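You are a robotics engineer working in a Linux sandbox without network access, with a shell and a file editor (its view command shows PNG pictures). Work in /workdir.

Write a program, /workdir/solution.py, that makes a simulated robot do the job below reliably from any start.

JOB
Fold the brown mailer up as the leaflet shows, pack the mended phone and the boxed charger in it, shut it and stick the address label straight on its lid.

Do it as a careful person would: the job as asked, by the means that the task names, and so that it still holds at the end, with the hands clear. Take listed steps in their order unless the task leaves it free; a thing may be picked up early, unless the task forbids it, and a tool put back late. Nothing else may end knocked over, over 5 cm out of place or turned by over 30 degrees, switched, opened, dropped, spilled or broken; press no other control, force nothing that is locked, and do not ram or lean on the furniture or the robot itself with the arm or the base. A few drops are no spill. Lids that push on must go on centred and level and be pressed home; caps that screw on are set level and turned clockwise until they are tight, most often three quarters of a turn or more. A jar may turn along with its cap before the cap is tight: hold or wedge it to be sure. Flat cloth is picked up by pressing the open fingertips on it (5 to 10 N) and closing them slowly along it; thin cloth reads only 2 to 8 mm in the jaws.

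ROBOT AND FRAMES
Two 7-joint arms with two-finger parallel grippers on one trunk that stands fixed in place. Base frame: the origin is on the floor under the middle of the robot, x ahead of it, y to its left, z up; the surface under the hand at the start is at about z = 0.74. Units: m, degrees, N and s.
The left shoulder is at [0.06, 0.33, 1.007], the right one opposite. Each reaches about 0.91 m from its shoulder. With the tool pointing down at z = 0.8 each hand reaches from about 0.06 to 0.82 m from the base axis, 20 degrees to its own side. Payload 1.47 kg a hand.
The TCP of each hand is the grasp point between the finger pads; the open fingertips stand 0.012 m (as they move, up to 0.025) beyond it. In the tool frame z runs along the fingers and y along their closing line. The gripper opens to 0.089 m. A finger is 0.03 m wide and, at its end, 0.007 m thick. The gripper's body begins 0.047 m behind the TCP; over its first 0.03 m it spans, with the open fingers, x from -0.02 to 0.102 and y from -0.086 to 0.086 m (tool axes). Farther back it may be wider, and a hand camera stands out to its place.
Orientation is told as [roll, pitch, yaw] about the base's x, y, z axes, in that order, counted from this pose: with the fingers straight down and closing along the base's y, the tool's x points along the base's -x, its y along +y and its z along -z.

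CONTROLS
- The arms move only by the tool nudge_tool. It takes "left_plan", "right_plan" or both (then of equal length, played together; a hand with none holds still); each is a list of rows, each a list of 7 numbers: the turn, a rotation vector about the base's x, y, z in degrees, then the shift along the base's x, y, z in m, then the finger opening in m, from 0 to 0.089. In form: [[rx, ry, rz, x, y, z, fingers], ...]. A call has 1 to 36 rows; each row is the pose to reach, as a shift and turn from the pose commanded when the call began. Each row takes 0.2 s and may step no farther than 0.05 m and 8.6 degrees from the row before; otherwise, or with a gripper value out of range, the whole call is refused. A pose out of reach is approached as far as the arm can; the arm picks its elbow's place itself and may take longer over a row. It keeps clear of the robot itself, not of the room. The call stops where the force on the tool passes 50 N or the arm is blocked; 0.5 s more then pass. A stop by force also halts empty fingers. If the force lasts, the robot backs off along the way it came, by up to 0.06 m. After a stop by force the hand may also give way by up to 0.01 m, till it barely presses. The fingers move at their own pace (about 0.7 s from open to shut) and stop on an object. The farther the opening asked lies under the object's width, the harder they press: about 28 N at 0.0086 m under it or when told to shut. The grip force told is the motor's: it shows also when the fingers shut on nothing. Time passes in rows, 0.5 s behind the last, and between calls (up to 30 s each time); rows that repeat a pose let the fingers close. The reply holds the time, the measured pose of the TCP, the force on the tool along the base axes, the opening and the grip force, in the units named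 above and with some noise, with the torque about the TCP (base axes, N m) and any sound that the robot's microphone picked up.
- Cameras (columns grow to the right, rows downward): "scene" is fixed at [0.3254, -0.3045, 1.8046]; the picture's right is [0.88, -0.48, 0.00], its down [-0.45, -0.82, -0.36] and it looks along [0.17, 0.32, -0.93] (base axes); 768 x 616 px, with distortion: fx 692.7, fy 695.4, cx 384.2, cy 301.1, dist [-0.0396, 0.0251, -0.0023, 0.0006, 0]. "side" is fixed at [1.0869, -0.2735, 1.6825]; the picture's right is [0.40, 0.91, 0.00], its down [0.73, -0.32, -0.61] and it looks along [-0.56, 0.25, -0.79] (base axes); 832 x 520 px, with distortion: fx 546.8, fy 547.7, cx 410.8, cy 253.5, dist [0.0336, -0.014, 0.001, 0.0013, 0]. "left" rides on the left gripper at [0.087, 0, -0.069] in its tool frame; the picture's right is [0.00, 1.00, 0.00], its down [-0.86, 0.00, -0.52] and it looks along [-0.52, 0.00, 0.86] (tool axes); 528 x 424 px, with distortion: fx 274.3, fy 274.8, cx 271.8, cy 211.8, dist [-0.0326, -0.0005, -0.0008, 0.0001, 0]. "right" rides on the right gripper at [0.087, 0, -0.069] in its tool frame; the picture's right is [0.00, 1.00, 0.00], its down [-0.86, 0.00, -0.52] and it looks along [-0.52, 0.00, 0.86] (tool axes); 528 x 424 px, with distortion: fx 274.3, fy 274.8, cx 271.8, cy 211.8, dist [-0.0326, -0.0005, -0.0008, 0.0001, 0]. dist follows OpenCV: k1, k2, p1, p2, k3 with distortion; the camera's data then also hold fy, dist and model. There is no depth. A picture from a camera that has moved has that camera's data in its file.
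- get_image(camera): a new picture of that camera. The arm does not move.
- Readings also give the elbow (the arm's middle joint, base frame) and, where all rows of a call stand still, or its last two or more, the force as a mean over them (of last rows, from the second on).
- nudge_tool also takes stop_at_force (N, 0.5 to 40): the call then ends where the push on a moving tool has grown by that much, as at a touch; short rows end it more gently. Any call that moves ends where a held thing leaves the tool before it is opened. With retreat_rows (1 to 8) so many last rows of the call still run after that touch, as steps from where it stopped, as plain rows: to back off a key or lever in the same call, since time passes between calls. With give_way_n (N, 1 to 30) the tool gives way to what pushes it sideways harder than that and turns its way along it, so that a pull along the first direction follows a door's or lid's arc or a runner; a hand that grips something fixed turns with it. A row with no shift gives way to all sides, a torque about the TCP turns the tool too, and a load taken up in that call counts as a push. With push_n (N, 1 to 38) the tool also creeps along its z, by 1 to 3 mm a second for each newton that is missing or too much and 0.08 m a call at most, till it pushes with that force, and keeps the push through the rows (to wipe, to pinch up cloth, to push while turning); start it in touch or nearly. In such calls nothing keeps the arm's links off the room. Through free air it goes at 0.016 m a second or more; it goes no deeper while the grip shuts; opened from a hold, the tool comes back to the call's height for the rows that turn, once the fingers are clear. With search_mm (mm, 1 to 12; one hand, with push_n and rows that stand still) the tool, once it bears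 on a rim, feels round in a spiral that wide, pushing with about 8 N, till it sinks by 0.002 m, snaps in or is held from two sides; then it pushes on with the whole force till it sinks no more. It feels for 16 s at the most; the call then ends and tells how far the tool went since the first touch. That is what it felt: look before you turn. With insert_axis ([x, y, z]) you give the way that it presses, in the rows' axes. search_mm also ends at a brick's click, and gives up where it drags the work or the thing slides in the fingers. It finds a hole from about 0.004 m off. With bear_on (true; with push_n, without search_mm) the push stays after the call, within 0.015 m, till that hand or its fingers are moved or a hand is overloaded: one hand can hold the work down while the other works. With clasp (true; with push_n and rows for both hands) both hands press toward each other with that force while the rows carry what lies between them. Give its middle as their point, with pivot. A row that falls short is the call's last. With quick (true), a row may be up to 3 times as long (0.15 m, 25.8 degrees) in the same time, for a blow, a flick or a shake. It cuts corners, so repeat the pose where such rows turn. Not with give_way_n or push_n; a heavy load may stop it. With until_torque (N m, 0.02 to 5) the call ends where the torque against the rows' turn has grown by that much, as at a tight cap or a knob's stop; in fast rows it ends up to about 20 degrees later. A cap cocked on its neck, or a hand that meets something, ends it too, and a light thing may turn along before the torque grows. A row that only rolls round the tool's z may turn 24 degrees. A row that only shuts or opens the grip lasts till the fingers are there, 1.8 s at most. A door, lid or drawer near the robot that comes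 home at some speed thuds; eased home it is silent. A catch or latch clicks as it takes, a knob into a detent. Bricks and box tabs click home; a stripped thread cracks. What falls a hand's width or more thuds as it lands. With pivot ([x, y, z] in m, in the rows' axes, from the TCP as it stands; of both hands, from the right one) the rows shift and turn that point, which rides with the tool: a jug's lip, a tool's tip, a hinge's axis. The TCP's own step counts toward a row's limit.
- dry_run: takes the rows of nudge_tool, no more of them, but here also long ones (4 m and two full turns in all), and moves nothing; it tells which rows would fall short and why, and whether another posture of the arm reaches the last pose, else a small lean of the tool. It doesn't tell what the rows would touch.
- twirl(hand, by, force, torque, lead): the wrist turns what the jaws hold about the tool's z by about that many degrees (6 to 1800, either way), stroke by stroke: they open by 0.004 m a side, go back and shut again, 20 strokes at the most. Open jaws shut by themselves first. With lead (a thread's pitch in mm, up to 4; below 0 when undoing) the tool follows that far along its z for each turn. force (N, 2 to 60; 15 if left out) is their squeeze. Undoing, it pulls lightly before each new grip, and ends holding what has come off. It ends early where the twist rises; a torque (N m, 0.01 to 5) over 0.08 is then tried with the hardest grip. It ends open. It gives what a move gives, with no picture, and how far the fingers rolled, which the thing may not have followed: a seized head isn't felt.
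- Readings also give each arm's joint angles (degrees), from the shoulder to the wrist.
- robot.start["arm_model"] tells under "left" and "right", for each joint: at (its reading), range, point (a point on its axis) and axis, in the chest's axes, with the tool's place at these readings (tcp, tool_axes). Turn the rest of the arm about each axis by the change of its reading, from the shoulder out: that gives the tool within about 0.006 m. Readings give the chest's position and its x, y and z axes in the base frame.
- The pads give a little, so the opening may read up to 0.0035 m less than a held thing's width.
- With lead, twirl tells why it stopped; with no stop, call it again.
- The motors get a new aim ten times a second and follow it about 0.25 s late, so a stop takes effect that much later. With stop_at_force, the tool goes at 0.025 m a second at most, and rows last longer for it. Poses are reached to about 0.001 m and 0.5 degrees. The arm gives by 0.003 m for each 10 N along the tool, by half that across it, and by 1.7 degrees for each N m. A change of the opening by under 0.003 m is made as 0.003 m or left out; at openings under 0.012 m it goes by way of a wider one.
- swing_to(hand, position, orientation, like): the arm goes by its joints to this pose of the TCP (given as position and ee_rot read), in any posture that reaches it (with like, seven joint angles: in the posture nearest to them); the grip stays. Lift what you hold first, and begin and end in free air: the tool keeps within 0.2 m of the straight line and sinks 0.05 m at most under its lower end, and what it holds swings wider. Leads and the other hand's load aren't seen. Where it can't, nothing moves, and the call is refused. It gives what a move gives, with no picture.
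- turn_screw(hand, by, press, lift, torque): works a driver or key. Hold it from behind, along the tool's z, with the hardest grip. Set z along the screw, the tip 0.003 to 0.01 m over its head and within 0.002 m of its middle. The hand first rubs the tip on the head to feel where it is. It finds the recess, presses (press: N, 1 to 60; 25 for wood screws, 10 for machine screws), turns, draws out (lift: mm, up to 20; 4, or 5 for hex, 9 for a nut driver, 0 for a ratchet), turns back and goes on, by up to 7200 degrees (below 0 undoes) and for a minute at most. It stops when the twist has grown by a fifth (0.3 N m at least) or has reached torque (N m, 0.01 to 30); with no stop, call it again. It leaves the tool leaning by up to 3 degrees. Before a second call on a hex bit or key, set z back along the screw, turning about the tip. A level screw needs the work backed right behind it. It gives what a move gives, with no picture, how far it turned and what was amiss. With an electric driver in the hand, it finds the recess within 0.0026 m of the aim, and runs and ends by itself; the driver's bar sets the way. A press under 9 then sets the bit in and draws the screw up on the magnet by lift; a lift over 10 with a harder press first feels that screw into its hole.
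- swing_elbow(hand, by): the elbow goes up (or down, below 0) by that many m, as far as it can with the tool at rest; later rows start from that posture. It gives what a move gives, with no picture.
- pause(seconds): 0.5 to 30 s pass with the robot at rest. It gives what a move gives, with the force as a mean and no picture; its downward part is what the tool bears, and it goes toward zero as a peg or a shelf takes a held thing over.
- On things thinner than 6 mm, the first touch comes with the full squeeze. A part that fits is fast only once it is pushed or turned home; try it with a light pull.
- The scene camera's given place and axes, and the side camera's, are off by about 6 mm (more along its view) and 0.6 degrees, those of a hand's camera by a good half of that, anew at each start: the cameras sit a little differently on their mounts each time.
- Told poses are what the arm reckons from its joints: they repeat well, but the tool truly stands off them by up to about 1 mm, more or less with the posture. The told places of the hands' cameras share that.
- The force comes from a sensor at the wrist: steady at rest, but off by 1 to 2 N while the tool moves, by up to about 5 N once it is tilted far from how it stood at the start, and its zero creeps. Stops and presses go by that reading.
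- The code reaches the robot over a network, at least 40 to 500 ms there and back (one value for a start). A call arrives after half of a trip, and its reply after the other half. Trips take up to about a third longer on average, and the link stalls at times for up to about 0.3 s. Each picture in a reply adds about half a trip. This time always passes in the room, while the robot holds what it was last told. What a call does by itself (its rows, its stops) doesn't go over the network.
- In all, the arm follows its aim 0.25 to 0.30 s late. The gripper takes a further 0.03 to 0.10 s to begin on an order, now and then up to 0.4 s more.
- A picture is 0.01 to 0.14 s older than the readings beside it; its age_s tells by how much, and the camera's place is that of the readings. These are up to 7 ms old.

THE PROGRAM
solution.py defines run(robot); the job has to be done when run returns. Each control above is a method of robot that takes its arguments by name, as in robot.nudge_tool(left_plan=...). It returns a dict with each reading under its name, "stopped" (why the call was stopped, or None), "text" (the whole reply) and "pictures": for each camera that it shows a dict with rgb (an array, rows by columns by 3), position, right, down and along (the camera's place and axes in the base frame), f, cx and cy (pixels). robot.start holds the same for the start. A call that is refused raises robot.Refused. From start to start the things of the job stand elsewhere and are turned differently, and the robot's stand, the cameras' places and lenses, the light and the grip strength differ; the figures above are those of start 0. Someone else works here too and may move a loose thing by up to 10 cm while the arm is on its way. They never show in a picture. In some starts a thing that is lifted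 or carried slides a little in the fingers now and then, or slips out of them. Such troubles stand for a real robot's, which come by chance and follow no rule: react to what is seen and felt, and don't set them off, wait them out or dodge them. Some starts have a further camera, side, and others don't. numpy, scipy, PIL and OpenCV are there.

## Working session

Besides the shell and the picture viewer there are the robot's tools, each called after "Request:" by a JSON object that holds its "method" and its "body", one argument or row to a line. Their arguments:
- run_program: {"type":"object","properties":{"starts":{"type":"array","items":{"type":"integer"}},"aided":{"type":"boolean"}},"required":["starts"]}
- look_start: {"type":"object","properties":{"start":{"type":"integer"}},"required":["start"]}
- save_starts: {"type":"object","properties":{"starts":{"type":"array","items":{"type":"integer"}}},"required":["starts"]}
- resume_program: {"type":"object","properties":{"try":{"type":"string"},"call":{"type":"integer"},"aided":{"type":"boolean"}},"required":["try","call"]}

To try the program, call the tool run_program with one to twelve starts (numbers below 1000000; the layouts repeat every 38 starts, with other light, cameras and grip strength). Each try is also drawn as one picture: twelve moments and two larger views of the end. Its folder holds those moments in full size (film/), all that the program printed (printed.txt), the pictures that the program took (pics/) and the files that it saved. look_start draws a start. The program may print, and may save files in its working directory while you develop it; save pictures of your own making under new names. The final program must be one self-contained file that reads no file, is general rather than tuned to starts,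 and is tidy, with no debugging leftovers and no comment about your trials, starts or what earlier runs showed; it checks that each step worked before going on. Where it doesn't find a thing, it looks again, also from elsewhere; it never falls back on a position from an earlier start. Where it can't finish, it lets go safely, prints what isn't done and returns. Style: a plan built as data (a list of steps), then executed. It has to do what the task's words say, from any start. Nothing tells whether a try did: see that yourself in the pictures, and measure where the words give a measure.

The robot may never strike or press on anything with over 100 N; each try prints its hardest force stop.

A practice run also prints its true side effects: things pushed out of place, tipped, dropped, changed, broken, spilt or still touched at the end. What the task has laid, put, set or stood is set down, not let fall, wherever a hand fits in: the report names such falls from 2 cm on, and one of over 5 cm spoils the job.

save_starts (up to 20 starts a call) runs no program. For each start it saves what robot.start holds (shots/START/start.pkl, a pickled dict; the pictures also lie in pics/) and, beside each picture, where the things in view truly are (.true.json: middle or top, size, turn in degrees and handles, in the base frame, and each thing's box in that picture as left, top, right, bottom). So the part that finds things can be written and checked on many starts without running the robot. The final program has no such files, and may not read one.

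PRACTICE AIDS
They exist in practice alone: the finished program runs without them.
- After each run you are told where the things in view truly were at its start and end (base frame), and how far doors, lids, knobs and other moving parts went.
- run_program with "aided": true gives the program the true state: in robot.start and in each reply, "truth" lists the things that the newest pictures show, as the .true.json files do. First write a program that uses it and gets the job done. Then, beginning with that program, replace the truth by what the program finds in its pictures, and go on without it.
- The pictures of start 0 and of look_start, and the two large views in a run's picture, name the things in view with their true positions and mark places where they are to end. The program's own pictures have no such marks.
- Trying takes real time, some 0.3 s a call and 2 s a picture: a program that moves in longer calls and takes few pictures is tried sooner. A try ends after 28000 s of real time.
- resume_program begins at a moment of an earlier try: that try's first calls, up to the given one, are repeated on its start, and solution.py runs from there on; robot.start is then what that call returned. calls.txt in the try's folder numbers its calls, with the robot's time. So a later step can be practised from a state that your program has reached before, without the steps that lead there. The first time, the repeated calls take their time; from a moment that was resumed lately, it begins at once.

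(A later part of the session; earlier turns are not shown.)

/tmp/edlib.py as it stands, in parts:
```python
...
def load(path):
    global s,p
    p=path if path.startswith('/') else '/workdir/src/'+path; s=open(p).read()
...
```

Request:
{"method": "run_program", "body": {
  "starts": [142,139,138,133],
  "aided": true
}}

```text
start 142: the program ran to its end; ended at 852 s after 529 calls; force stops 0; side effects: none; picture: runs/095_start142/film.png
truly, at the start (base frame, m): brown mailer middle [0.41, 0.104, 0.741], turned -104.0 degrees; mended phone middle [0.528, -0.353, 0.754], turned 168.0 degrees; brown mailer inside top [0.413, 0.103, 0.743], turned -104.0 degrees; boxed charger middle [0.553, -0.239, 0.756], turned 168.0 degrees; address label middle [0.515, 0.382, 0.815], turned -84.0 degrees; brown mailer left outer wall middle [0.44, 0.224, 0.741], turned to -0.0 degrees (shut 90.0, open 0.0); brown mailer left wall top middle [0.448, 0.257, 0.741], turned to -0.0 degrees (shut 90.0, open 0.0); brown mailer left inner wall middle [0.456, 0.289, 0.741], turned to -0.0 degrees (shut 90.0, open 0.0); brown mailer left back ear middle [0.515, 0.193, 0.741], turned to 0.0 degrees (shut 90.0, open 0.0); brown mailer left front ear middle [0.359, 0.232, 0.741], turned to -0.0 degrees (shut 90.0, open 0.0); label feeder middle [0.574, 0.388, 0.777], turned -84.0 degrees; brown mailer back wall middle [0.489, 0.083, 0.741], turned to -0.0 degrees (shut 90.0, open 0.0); brown mailer left lid wing middle [0.593, 0.165, 0.741], turned to 0.0 degrees (shut 90.0, open 0.0); brown mailer front wall middle [0.33, 0.124, 0.741], turned to 0.0 degrees (shut 90.0, open 0.0); brown mailer lid middle [0.567, 0.064, 0.741], turned to -0.0 degrees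 (shut 90.0, open 0.0); brown mailer right inner wall middle [0.363, -0.081, 0.741], turned to -0.0 degrees (shut 90.0, open 0.0)
truly, at the end (base frame, m): brown mailer middle [0.503, -0.024, 0.741], turned -89.0 degrees; address label middle [0.507, -0.025, 0.802], turned -86.0 degrees; brown mailer right wall top middle [0.505, -0.114, 0.802], turned to 92.2 degrees (shut 90.0, open 0.0); brown mailer right outer wall middle [0.505, -0.117, 0.772], turned to 89.6 degrees (shut 90.0, open 0.0); brown mailer right lid wing middle [0.506, -0.105, 0.778], turned to 93.5 degrees (shut 90.0, open 0.0); brown mailer right inner wall middle [0.505, -0.11, 0.773], turned to 87.1 degrees (shut 90.0, open 0.0); brown mailer left wall top middle [0.5, 0.066, 0.802], turned to 91.4 degrees (shut 90.0, open 0.0); brown mailer left lid wing middle [0.502, 0.057, 0.778], turned to 93.3 degrees (shut 90.0, open 0.0); brown mailer left outer wall middle [0.5, 0.07, 0.772], turned to 89.6 degrees (shut 90.0, open 0.0); brown mailer lid middle [0.503, -0.024, 0.8], turned to 91.5 degrees (shut 90.0, open 0.0); brown mailer left inner wall middle [0.501, 0.062, 0.773], turned to 87.9 degrees (shut 90.0, open 0.0); yellow job board middle [0.54, -0.299, 0.743], turned 168.0 degrees; brown mailer tuck flap middle [0.454, -0.025, 0.771], turned to 88.1 degrees (shut 90.0, open 0.0); brown mailer front wall middle [0.451, -0.025, 0.772], turned to 89.3 degrees (shut 90.0, open 0.0); brown mailer back wall middle [0.553, -0.023, 0.772], turned to 91.2 degrees (shut 90.0, open 0.0); label feeder middle [0.574, 0.388, 0.777], turned -84.0 degrees
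truly, parts that move: brown mailer left outer wall turns from 90 (shut) to 0 (open) degrees: -0 at the start, -0 to 90.5 on the way, 89.6 at the end; brown mailer left wall top turns from 90 (shut) to 0 (open) degrees: -0 at the start, -3.1 to 93.8 on the way, 91.4 at the end; brown mailer left inner wall turns from 90 (shut) to 0 (open) degrees: -0 at the start, -0 to 120.7 on the way, 87.9 at the end; brown mailer left back ear turns from 90 (shut) to 0 (open) degrees: 0 at the start, -32.4 to 144.1 on the way, 89.5 at the end; brown mailer left front ear turns from 90 (shut) to 0 (open) degrees: -0 at the start, -3.7 to 150.7 on the way, 89.4 at the end; brown mailer back wall turns from 90 (shut) to 0 (open) degrees: -0 at the start, -0 to 148.4 on the way, 91.2 at the end; brown mailer left lid wing turns from 90 (shut) to 0 (open) degrees: 0 at the start, -0.3 to 172 on the way, 93.3 at the end; brown mailer front wall turns from 90 (shut) to 0 (open) degrees: 0 at the start, -0.2 to 136.5 on the way, 89.3 at the end
find the things: done
crease the back wall: done
stand the back wall up: done
stand the front wall up: done
fold the right front ear in: done
fold the right back ear in: done
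raise the right side: done
fold the left front ear in: done
fold the left back ear in: done
raise the left side: done
stand the long walls upright: done
roll the left wall down and lock it: done
roll the right wall down and lock it: done
set the box where there is room: done
fold the left wing: done
fold the right wing: done
fold the tuck flap: done
pack the phone: done
pack the charger: the charger is not between the fingers
pack the charger: done
shut the lid: done
lay the label on the lid: done
The label lies 5 mm off the middle of the lid and 2.1 degrees askew.
press the label down: done

start 139: the program ran to its end; ended at 713 s after 509 calls; force stops 0; side effects: none; picture: runs/095_start139/film.png
truly, at the start (base frame, m): brown mailer middle [0.415, 0.089, 0.741], turned -94.0 degrees; mended phone middle [0.417, -0.373, 0.754], turned 134.0 degrees; brown mailer inside top [0.419, 0.089, 0.743], turned -94.0 degrees; boxed charger middle [0.501, -0.291, 0.756], turned 134.0 degrees; address label middle [0.488, 0.351, 0.815], turned -65.0 degrees; brown mailer left outer wall middle [0.423, 0.213, 0.741], turned to -0.0 degrees (shut 90.0, open 0.0); brown mailer left back ear middle [0.502, 0.196, 0.741], turned to 0.0 degrees (shut 90.0, open 0.0); brown mailer back wall middle [0.497, 0.084, 0.741], turned to -0.0 degrees (shut 90.0, open 0.0); brown mailer left wall top middle [0.425, 0.247, 0.741], turned to -0.0 degrees (shut 90.0, open 0.0); brown mailer left front ear middle [0.342, 0.206, 0.741], turned to -0.0 degrees (shut 90.0, open 0.0); brown mailer front wall middle [0.334, 0.094, 0.741], turned to 0.0 degrees (shut 90.0, open 0.0); brown mailer left inner wall middle [0.427, 0.28, 0.741], turned to -0.0 degrees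 (shut 90.0, open 0.0); brown mailer left lid wing middle [0.584, 0.183, 0.741], turned to 0.0 degrees (shut 90.0, open 0.0); brown mailer lid middle [0.577, 0.079, 0.741], turned to -0.0 degrees (shut 90.0, open 0.0); brown mailer right back ear middle [0.489, -0.028, 0.741], turned to 0.0 degrees (shut 90.0, open 0.0); brown mailer right outer wall middle [0.407, -0.035, 0.741], turned to -0.0 degrees (shut 90.0, open 0.0)
truly, at the end (base frame, m): brown mailer middle [0.495, -0.023, 0.741], turned -89.0 degrees; address label middle [0.499, -0.025, 0.802], turned -87.0 degrees; brown mailer right wall top middle [0.497, -0.114, 0.802], turned to 93.0 degrees (shut 90.0, open 0.0); brown mailer right lid wing middle [0.498, -0.105, 0.778], turned to 91.2 degrees (shut 90.0, open 0.0); brown mailer right outer wall middle [0.497, -0.117, 0.772], turned to 89.6 degrees (shut 90.0, open 0.0); brown mailer right inner wall middle [0.497, -0.11, 0.772], turned to 86.4 degrees (shut 90.0, open 0.0); brown mailer left wall top middle [0.493, 0.067, 0.803], turned to 89.0 degrees (shut 90.0, open 0.0); brown mailer left lid wing middle [0.494, 0.058, 0.778], turned to 92.3 degrees (shut 90.0, open 0.0); brown mailer left outer wall middle [0.492, 0.07, 0.772], turned to 89.5 degrees (shut 90.0, open 0.0); brown mailer left inner wall middle [0.493, 0.063, 0.773], turned to 90.3 degrees (shut 90.0, open 0.0); brown mailer lid middle [0.495, -0.023, 0.8], turned to 91.5 degrees (shut 90.0, open 0.0); brown mailer tuck flap middle [0.446, -0.025, 0.771], turned to 88.1 degrees (shut 90.0, open 0.0); brown mailer front wall middle [0.443, -0.025, 0.772], turned to 89.3 degrees (shut 90.0, open 0.0); brown mailer back wall middle [0.546, -0.022, 0.772], turned to 91.2 degrees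 (shut 90.0, open 0.0); yellow job board middle [0.457, -0.334, 0.743], turned 134.0 degrees; label feeder middle [0.493, 0.356, 0.777], turned -63.0 degrees
truly, parts that move: brown mailer left outer wall turns from 90 (shut) to 0 (open) degrees: -0 at the start, -0 to 90.5 on the way, 89.5 at the end; brown mailer left back ear turns from 90 (shut) to 0 (open) degrees: 0 at the start, -35.4 to 146 on the way, 89.5 at the end; brown mailer back wall turns from 90 (shut) to 0 (open) degrees: -0 at the start, -0 to 149.2 on the way, 91.2 at the end; brown mailer left wall top turns from 90 (shut) to 0 (open) degrees: -0 at the start, -0 to 94.7 on the way, 89 at the end; brown mailer left front ear turns from 90 (shut) to 0 (open) degrees: -0 at the start, -11.5 to 150 on the way, 89.4 at the end; brown mailer front wall turns from 90 (shut) to 0 (open) degrees: 0 at the start, -0.1 to 140.5 on the way, 89.3 at the end; brown mailer left inner wall turns from 90 (shut) to 0 (open) degrees: -0 at the start, -0 to 120.1 on the way, 90.3 at the end; brown mailer left lid wing turns from 90 (shut) to 0 (open) degrees: 0 at the start, -2.4 to 172 on the way, 92.3 at the end
find the things: done
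crease the back wall: done
stand the back wall up: done
stand the front wall up: done
fold the right front ear in: done
fold the right back ear in: done
raise the right side: done
fold the left front ear in: done
fold the left back ear in: done
raise the left side: done
stand the long walls upright: done
roll the left wall down and lock it: done
roll the right wall down and lock it: done
set the box where there is room: done
fold the left wing: done
fold the right wing: done
fold the tuck flap: done
pack the phone: done
pack the charger: done
shut the lid: done
lay the label on the lid: done
The label lies 4 mm off the middle of the lid and 0.9 degrees askew.
press the label down: done

start 138: the program ran to its end; ended at 931 s after 474 calls; force stops 0; side effects: none; picture: runs/095_start138/film.png
truly, at the start (base frame, m): brown mailer middle [0.568, 0.058, 0.741], turned -37.0 degrees; mended phone middle [0.674, -0.211, 0.754], turned 20.0 degrees; brown mailer inside top [0.57, 0.061, 0.743], turned -37.0 degrees; boxed charger middle [0.713, -0.321, 0.756], turned 20.0 degrees; address label middle [0.535, 0.403, 0.815], turned -77.0 degrees; brown mailer left back ear middle [0.527, 0.19, 0.741], turned to 0.0 degrees (shut 90.0, open 0.0); brown mailer left wall top middle [0.442, 0.153, 0.741], turned to -0.0 degrees (shut 90.0, open 0.0); brown mailer left outer wall middle [0.469, 0.132, 0.741], turned to -0.0 degrees (shut 90.0, open 0.0); brown mailer left inner wall middle [0.416, 0.172, 0.741], turned to -0.0 degrees (shut 90.0, open 0.0); brown mailer left lid wing middle [0.582, 0.25, 0.741], turned to 0.0 degrees (shut 90.0, open 0.0); brown mailer back wall middle [0.617, 0.123, 0.741], turned to -0.0 degrees (shut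 90.0, open 0.0); brown mailer left front ear middle [0.43, 0.061, 0.741], turned to -0.0 degrees (shut 90.0, open 0.0); brown mailer lid middle [0.666, 0.187, 0.741], turned to -0.0 degrees (shut 90.0, open 0.0); brown mailer front wall middle [0.519, -0.008, 0.741], turned to 0.0 degrees (shut 90.0, open 0.0); label feeder middle [0.594, 0.417, 0.777], turned -77.0 degrees; brown mailer right front ear middle [0.609, -0.074, 0.741], turned to -0.0 degrees (shut 90.0, open 0.0)
truly, at the end (base frame, m): brown mailer middle [0.491, -0.023, 0.741], turned -90.0 degrees; address label middle [0.493, -0.024, 0.802], turned -90.0 degrees; brown mailer right wall top middle [0.491, -0.113, 0.802], turned to 92.1 degrees (shut 90.0, open 0.0); brown mailer right lid wing middle [0.493, -0.104, 0.778], turned to 92.7 degrees (shut 90.0, open 0.0); brown mailer right outer wall middle [0.491, -0.117, 0.772], turned to 89.6 degrees (shut 90.0, open 0.0); brown mailer right inner wall middle [0.491, -0.11, 0.773], turned to 87.2 degrees (shut 90.0, open 0.0); brown mailer left wall top middle [0.491, 0.067, 0.802], turned to 90.7 degrees (shut 90.0, open 0.0); brown mailer left lid wing middle [0.492, 0.057, 0.778], turned to 94.2 degrees (shut 90.0, open 0.0); brown mailer lid middle [0.491, -0.023, 0.8], turned to 91.5 degrees (shut 90.0, open 0.0); brown mailer left outer wall middle [0.491, 0.07, 0.772], turned to 89.5 degrees (shut 90.0, open 0.0); brown mailer left inner wall middle [0.491, 0.063, 0.773], turned to 88.6 degrees (shut 90.0, open 0.0); brown mailer tuck flap middle [0.442, -0.023, 0.771], turned to 88.1 degrees (shut 90.0, open 0.0); brown mailer front wall middle [0.439, -0.023, 0.772], turned to 89.3 degrees (shut 90.0, open 0.0); brown mailer back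 wall middle [0.542, -0.023, 0.772], turned to 91.2 degrees (shut 90.0, open 0.0); yellow job board middle [0.692, -0.262, 0.743], turned 20.0 degrees; label feeder middle [0.594, 0.417, 0.777], turned -76.0 degrees
truly, parts that move: brown mailer left back ear turns from 90 (shut) to 0 (open) degrees: 0 at the start, -32.5 to 145.9 on the way, 89.5 at the end; brown mailer left wall top turns from 90 (shut) to 0 (open) degrees: -0 at the start, -3.5 to 93.8 on the way, 90.7 at the end; brown mailer left outer wall turns from 90 (shut) to 0 (open) degrees: -0 at the start, -0 to 90.5 on the way, 89.5 at the end; brown mailer left inner wall turns from 90 (shut) to 0 (open) degrees: -0 at the start, -0 to 122.7 on the way, 88.6 at the end; brown mailer left lid wing turns from 90 (shut) to 0 (open) degrees: 0 at the start, 0 to 172 on the way, 94.2 at the end; brown mailer back wall turns from 90 (shut) to 0 (open) degrees: -0 at the start, -0 to 148.4 on the way, 91.2 at the end; brown mailer left front ear turns from 90 (shut) to 0 (open) degrees: -0 at the start, -8 to 172 on the way, 89.4 at the end; brown mailer lid turns from 90 (shut) to 0 (open) degrees: -0 at the start, -91 to 91.5 on the way, 91.5 at the end
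find the things: done
crease the back wall: done
stand the back wall up: done
stand the front wall up: done
fold the right front ear in: done
fold the right back ear in: done
raise the right side: done
fold the left front ear in: done
fold the left back ear in: done
raise the left side: done
stand the long walls upright: done
roll the left wall down and lock it: done
roll the right wall down and lock it: done
set the box where there is room: done
fold the left wing: done
fold the right wing: done
fold the tuck flap: done
pack the phone: done
pack the charger: done
shut the lid: done
lay the label on the lid: done
The label lies 2 mm off the middle of the lid and 0.4 degrees askew.
press the label down: done

start 133: the program ran to its end; ended at 756 s after 487 calls; force stops 0; side effects: none; picture: runs/095_start133/film.png
truly, at the start (base frame, m): brown mailer middle [0.496, 0.056, 0.741], turned -87.0 degrees; mended phone middle [0.534, -0.335, 0.754], turned 57.0 degrees; brown mailer inside top [0.5, 0.056, 0.743], turned -87.0 degrees; boxed charger middle [0.632, -0.399, 0.756], turned 57.0 degrees; address label middle [0.567, 0.328, 0.815], turned -102.0 degrees; brown mailer left wall top middle [0.487, 0.213, 0.741], turned to -0.0 degrees (shut 90.0, open 0.0); brown mailer left inner wall middle [0.485, 0.246, 0.741], turned to -0.0 degrees (shut 90.0, open 0.0); brown mailer left outer wall middle [0.489, 0.18, 0.741], turned to -0.0 degrees (shut 90.0, open 0.0); brown mailer left back ear middle [0.57, 0.173, 0.741], turned to 0.0 degrees (shut 90.0, open 0.0); brown mailer left front ear middle [0.409, 0.163, 0.741], turned to -0.0 degrees (shut 90.0, open 0.0); label feeder middle [0.626, 0.315, 0.777], turned -102.0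 degrees; brown mailer left lid wing middle [0.652, 0.17, 0.741], turned to 0.0 degrees (shut 90.0, open 0.0); brown mailer back wall middle [0.578, 0.061, 0.741], turned to -0.0 degrees (shut 90.0, open 0.0); brown mailer front wall middle [0.415, 0.051, 0.741], turned to 0.0 degrees (shut 90.0, open 0.0); brown mailer right inner wall middle [0.508, -0.135, 0.741], turned to -0.0 degrees (shut 90.0, open 0.0); brown mailer right wall top middle [0.506, -0.102, 0.741], turned to -0.0 degrees (shut 90.0, open 0.0)
truly, at the end (base frame, m): address label middle [0.504, -0.023, 0.802], turned -90.0 degrees; brown mailer right wall top middle [0.504, -0.115, 0.802], turned to 92.5 degrees (shut 90.0, open 0.0); brown mailer right outer wall middle [0.504, -0.118, 0.772], turned to 89.6 degrees (shut 90.0, open 0.0); brown mailer right lid wing middle [0.505, -0.105, 0.778], turned to 93.6 degrees (shut 90.0, open 0.0); brown mailer right inner wall middle [0.504, -0.111, 0.773], turned to 86.8 degrees (shut 90.0, open 0.0); brown mailer left wall top middle [0.5, 0.066, 0.802], turned to 90.5 degrees (shut 90.0, open 0.0); brown mailer left lid wing middle [0.502, 0.056, 0.778], turned to 93.0 degrees (shut 90.0, open 0.0); brown mailer left outer wall middle [0.5, 0.069, 0.772], turned to 89.5 degrees (shut 90.0, open 0.0); brown mailer lid middle [0.502, -0.024, 0.8], turned to 91.5 degrees (shut 90.0, open 0.0); brown mailer left inner wall middle [0.5, 0.062, 0.773], turned to 88.9 degrees (shut 90.0, open 0.0); brown mailer tuck flap middle [0.453, -0.025, 0.771], turned to 88.1 degrees (shut 90.0, open 0.0); brown mailer front wall middle [0.45, -0.025, 0.772], turned to 89.3 degrees (shut 90.0, open 0.0); brown mailer back wall middle [0.553, -0.023, 0.772],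 turned to 91.2 degrees (shut 90.0, open 0.0); yellow job board middle [0.58, -0.365, 0.743], turned 57.0 degrees; label feeder middle [0.626, 0.315, 0.777], turned -102.0 degrees
truly, parts that move: brown mailer left wall top turns from 90 (shut) to 0 (open) degrees: -0 at the start, -1.1 to 93.8 on the way, 90.5 at the end; brown mailer left inner wall turns from 90 (shut) to 0 (open) degrees: -0 at the start, -0 to 120.5 on the way, 88.9 at the end; brown mailer left outer wall turns from 90 (shut) to 0 (open) degrees: -0 at the start, -0 to 90.5 on the way, 89.5 at the end; brown mailer left back ear turns from 90 (shut) to 0 (open) degrees: 0 at the start, -31.1 to 145.9 on the way, 89.5 at the end; brown mailer left front ear turns from 90 (shut) to 0 (open) degrees: -0 at the start, -7.8 to 167.4 on the way, 89.4 at the end; brown mailer left lid wing turns from 90 (shut) to 0 (open) degrees: 0 at the start, -1.3 to 172 on the way, 93 at the end; brown mailer back wall turns from 90 (shut) to 0 (open) degrees: -0 at the start, -0.1 to 148.1 on the way, 91.2 at the end; brown mailer front wall turns from 90 (shut) to 0 (open) degrees: 0 at the start, -0.2 to 138.8 on the way, 89.3 at the end
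find the things: done
crease the back wall: done
stand the back wall up: done
stand the front wall up: done
fold the right front ear in: done
fold the right back ear in: done
raise the right side: done
fold the left front ear in: done
fold the left back ear in: done
raise the left side: done
stand the long walls upright: done
roll the left wall down and lock it: done
roll the right wall down and lock it: done
set the box where there is room: done
fold the left wing: done
fold the right wing: done
fold the tuck flap: done
pack the phone: done
pack the charger: done
shut the lid: done
lay the label on the lid: done
The label lies 3 mm off the middle of the lid and 0.6 degrees askew.
press the label down: done
```

```bash
cd /workdir; dev/lg 095_start142 250 | sed -n '/== pack the charger/,/== shut/p'; dev/lg 095_start139 250 | sed -n '2p;/== lay the label/,$p';  for s in 142 139 138 133; do echo == $s; dev/lg 095_start$s 200 | grep -E 'AMISS|REFUSED|ELBOW|LOST|note\[|TILT|real|dragged blank' | grep -v -E 'held thing left|as was asked|click|raise_side' ; done; python3 - <<'EOF'
import pickle
R=pickle.load(open('/workdir/runs/095_start139/rec.pkl','rb'))
last=None
for i,r in enumerate(R['rec']):
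    t=r['truth'].get('label feeder')
    if t and (t['centre'],t['yaw'])!=last: last=(t['centre'],t['yaw']); print(i,r['now']['clock'],r['where'],last)
    elif t: print(i,end=' ')
EOF
```

```text
== pack the charger @409
 56  674s find [pack/hover_over/look_for] s0.71 charger [553.0, -240.0, 167.0] e(-0.5 0.4 -0.8) true [0.553, -0.239, 0.756] y168.0 t0 z[0.746, 0.766] 500 -25 0.3 e(-0.5 -0.0 0.4) lw=93 rw=94  | l -21 230 170 F0 -0 -1 o88.8 | r 51 -215 130 F-0 -0 0 o6
 57  678s find [pack/hover_over] s0.70 charger [553.0, -239.0, 168.0] e(0.3 -0.3 -0.4) true [0.553, -0.239, 0.756] y168.0 t0 z[0.746, 0.766] 500 -25 0.3 e(-0.5 -0.0 0.4) lw=93 rw=94  | l -21 230 170 F0 -0 -1 o88.8 | r 50 -215 60 F0 -0 0 o63.6
 58  695s track [let_go] 411/450  500 -25 0.3 e(1.5 -0.1 0.4) lw=93 rw=94  | l -12 200 200 F0 0 -1 o40.3 | r -12 -199 201 F0 -0 0 o36.1
   AMISS the charger is not between the fingers
== pack the charger @430
 59  701s find [pack/hover_over/look_for] s0.75 charger [541.0, -267.0, 171.0] e(0.1 0.8 0.5) true [0.541, -0.266, 0.756] y170.0 t0 z[0.746, 0.766] 500 -25 0.3 e(1.5 -0.1 0.4) lw=93 rw=94  | l -20 230 170 F0 0 -1 o88.8 | r 48 -213 130 F0 -0 0 o61.6
 60  705s find [pack/hover_over] s0.74 charger [540.0, -267.0, 170.0] e(0.8 0.8 -0.1) true [0.541, -0.266, 0.756] y170.0 t0 z[0.746, 0.766] 500 -25 0.3 e(1.5 -0.1 0.4) lw=93 rw=94  | l -20 230 170 F0 0 -1 o88.8 | r 36 -241 60 F0 -0 0 o61.6
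 61  715s track [pack/lay_in_box] 337/381  500 -25 0.0 e(2.8 -0.8 1.5) lw=93 rw=94  | l -18 231 170 F0 -0 -0 o88.8 | r -28 -179 41 F0 -0 -0 o36.1
   note[pack/lay_in_box/set_down]: ["stopped in row 6 (right hand): the force on the tool changed by as much as was asked; the commanded pose now lies on the row's line, as far along as the tool got"]
 62  727s find [pack/lay_in_box] s0.80 charger [505.0, -25.0, 91.0] e(-0.4 -1.0 -0.6) true [0.504, -0.025, 0.769] y92.0 t0 z[0.759, 0.779] 500 -25 0.0 e(2.8 -0.8 1.5) lid=-46 tuck=56 lw=93 rw=94  | l -18 231 170 F0 -0 -1 o88.8 | r -10 0 121 F-0 -0 0 
== shut the lid @455
  3   22s survey [survey] 1507/1555 s0.55 s0.81 s0.56 s0.81 edge 279.5{'board': [456.0, -335.0, 134.0], 'feeder': [531.0, 372.0, 24.0], 'phone': [418.0, -373.0, 224.0], 'charger': [501.0, -291.0, 134.0]} 415 89 -4.0 e(-0.1 0.8 0.5)  | l 119 108 221 F
== lay the label on the lid @452
 62  640s find [lay_label/look_for_label] s0.41 s0.76 label [488.0, 352.0, 25.0] e(0.3 0.8 -0.2) true [0.488, 0.351, 0.815] y-65.0 t0 z[0.815, 0.816] 492 -25 1.0 e(-1.5 0.5 0.6) lid=91 rw=91  | l -39 299 195 F0 0 1 o0.0 | r 54 -190 172 F0 -1 -0 o0.0
      style 10 40 [ 38.  -2.   0. 158.  97. -49.  50.] [ 65.  31.   0. 105. 114. -57.  27.]  | l -39 299 195 F0 0 1 o0.0 | r 54 -190 172 F0 -1 -0 o0.0
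 63  644s find [lay_label/peel_label] s0.70 s0.70 label [488.0, 351.0, 25.0] e(-0.0 0.5 0.2) true [0.488, 0.351, 0.815] y-65.0 t0 z[0.815, 0.816] 492 -25 1.0 e(-1.5 0.5 0.6) lid=91 tuck=88 rw=91  | l -47 385 161 F0 1 0 o0.0 | r 54 -190 172 F0 -1 -0 o
 64  654s find [lay_label/peel_label] s0.48 s0.09 s0.11 label None  true [0.457, 0.336, 0.886] y-68.0 t42 z[0.867, 0.905] 492 -25 1.0 e(-1.5 0.5 0.6) lid=91 tuck=88 rw=91  | l -47 384 161 F0 1 1 o0.3 | r 54 -190 172 F0 -1 -0 o0.0
 65  658s track [lay_label] 242/264  492 -25 1.0 e(-1.4 -0.9 0.5) lid=91 tuck=88 lw=92  | l -11 32 161 F1 1 1 o0.3 | r 54 -189 172 F0 -1 -0 o0.0
 66  661s note [lay_label]  near label [0.5, -0.027, 0.82] y-89.0 t41 492 -25 1.2 e(-1.4 -0.9 0.2) lid=91 tuck=88 lw=92 rw=91  | l -5 29 93 F1 1 1 o0.3 | r 54 -189 172 F0 -1 -0 o0.0
      pressed  | l -12 30 69 F2 0 -2 o0.3 | r 12 -22 65 F-3 -3 11 o0.0
 67  673s note [lay_label]  withdrawn label [0.496, -0.026, 0.802] y-87.0 t3 492 -25 1.4 e(-1.6 -0.9 0.0) lid=92 tuck=88 lw=92 rw=91  | l -37 30 172 F0 0 1 o14.1 | r 12 -22 64 F-3 -3 11 o0.0
 68  680s find [lay_label/look_for_label] s0.42 s0.12 s0.80 label [497.0, -25.0, 3.0] e(0.6 1.2 -0.1) true [0.496, -0.026, 0.802] y-87.0 t3 z[0.801, 0.804] 492 -25 1.4 e(-1.6 -0.9 0.0) lid=92 tuck=88 lw=92 rw=91  | l -17 120 195 F0 0 1 o14.1 | r -10 
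== press the label down @489
 69  712s find [press_label/look_for_label] s0.43 s0.12 s0.79 label [499.0, -23.0, 2.0] e(0.0 2.4 -0.6) true [0.499, -0.025, 0.802] y-87.0 t3 z[0.801, 0.803] 491 -26 1.5 F~90 B~91 lid~91 tuck~88 lfe~89 lbe~87 lo~89 lt~88 li~91 lw~93 rfe~89 rbe~87 ro~
 70  712s track [press_label] 380/384  495 -23 1.6 e(-0.2 0.8 -0.1) lid=92 tuck=88 lw=92 rw=91  | l -20 117 195 F0 0 0 o0.0 | r -4 -154 150 F1 -1 -0 o0.0
real 1981.4647727012634
== 142
      dragged blank  | l -57 24 3 F2 4 10 o0.0 | r 23 -208 2 F0 3 9 o0.0
      dragged blank  | l -29 88 3 F2 4 10 o0.0 | r -1 -156 3 F-0 2 9 o0.0
 24  286s track [carry/take_front_wall] 151/164  301 40 0.0 e(-1.4 1.2 -0.4) TILT3  | l -59 57 37 F-0 -1 2 o2.8 | r 87 -280 200 F-0 -0 0 o0.0
 32  372s track [carry/take_front_wall] 183/189  302 -42 0.0 e(-1.4 0.6 -0.2) TILT2  | l -59 58 37 F0 -1 2 o2.8 | r 130 -199 200 F-0 -0 0 o0.0
   AMISS the charger is not between the fingers
real 2315.1854271888733
== 139
      dragged blank  | l -47 38 3 F2 4 11 o0.0 | r -26 -206 3 F1 3 8 o0.0
      dragged blank  | l -19 92 3 F2 5 11 o0.0 | r -16 -154 3 F2 2 8 o0.0
 24  248s track [carry/take_front_wall] 165/171  302 39 0.0 e(-0.8 1.8 -0.2) TILT2 lid=-3  | l -60 57 38 F0 1 2 o2.7 | r 84 -281 200 F0 -0 1 o0.0
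   REFUSED swing_to it found no way there; nothing moved
 32  322s track [carry/take_front_wall] 165/169  303 -42 0.0 e(-1.6 1.1 -0.3) TILT2 lid=-4  | l -59 58 37 F0 1 2 o2.7 | r 100 -199 200 F0 -0 0 o0.0
real 1981.4647727012634
== 138
      dragged blank  | l 74 113 3 F1 4 9 o0.0 | r -150 6 3 F2 1 7 o0.0
      dragged blank  | l 12 64 3 F0 3 9 o0.0 | r -142 -129 3 F2 1 8 o0.0
      dragged blank  | l 2 124 3 F3 1 7 o0.0 | r -12 -121 3 F3 -1 8 o0.0
 30  422s track [take_front_wall] 197/202  402 8 -1.0 e(-2.9 -1.0 0.7) TILT2  | l 50 200 200 F-0 -0 -0 o0.0 | r -56 -58 37 F0 0 2 o2.9
 33  490s track [] 280/292 272/282 188/277 221/300  462 -23 0.0 e(-1.6 -1.7 -0.0) TILT2  | l -9 201 200 F-0 -0 -0 o88.7 | r -52 -57 37 F-0 0 8 o2.9
real 2444.8987703323364
== 133
      dragged blank  | l -28 53 3 F1 4 10 o0.0 | r -52 -192 3 F2 1 7 o0.0
      dragged blank  | l -1 121 3 F2 3 8 o0.0 | r -5 -126 3 F3 -0 8 o0.0
 24  271s track [carry/take_front_wall] 149/157  402 -4 0.0 e(-1.1 0.8 -0.2) TILT2  | l -59 57 37 F-0 -0 2 o2.9 | r -6 -271 200 F0 -0 0 o0.0
 32  351s track [take_front_wall] 181/187  401 -76 0.0 e(-1.5 0.6 -0.2) TILT2  | l 40 251 200 F-0 0 -0 o0.0 | r -58 -59 37 F1 0 2 o2.9
 35  409s track [] 259/277 245/261 199/273 176/252  453 -25 0.0 e(-1.3 -1.4 -0.6) TILT3  | l -11 203 200 F0 0 -0 o88.8 | r -52 -56 39 F0 -0 1 o2.9
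   REFUSED swing_to it found no way there; nothing moved
real 2048.2744948863983
0 8.8 survey ([0.543, 0.376, 0.777], -65.0)
1 3 4 52 53 62 63 64 654.2 lay_label/peel_label ([0.493, 0.356, 0.777], -63.0)
68 69 70 
```

```bash
cd /workdir; ls; ls src dev; ls -d */ | head -50
```

```text
dev
pics
runs
shots
solution.py
src
start0
dev:
am.py
base.py
data.py
e1.py
e10.py
e2.py
e3.py
e3b.py
e4.py
e5.py
e6.py
e7.py
e8.py
e9.py
edge0.py
edges.json
edlib.py
fake.py
fake2.py
fk
geo.py
grid.py
kin.py
labik.py
lay.py
leaf.png
lg
lib.py
m.png
mk
mkres.py
mm.py
mo.py
mont.py
o.py
o2.py
replay.py
s1.py
s2.py
s3.py
show.py
summ.py
t1.py
t2.py
t_f.py
t_like.py
t_like2.py
t_o.py
trial_label.py
v2.py
vis.py
x.py
x069.py

src:
a_base.py
b_shape.py
b_sight.py
c_steps.py
h_cfg.py
h_log.py
h_res.py
h_truth.py
mk
dev/
pics/
runs/
shots/
src/
start0/
```

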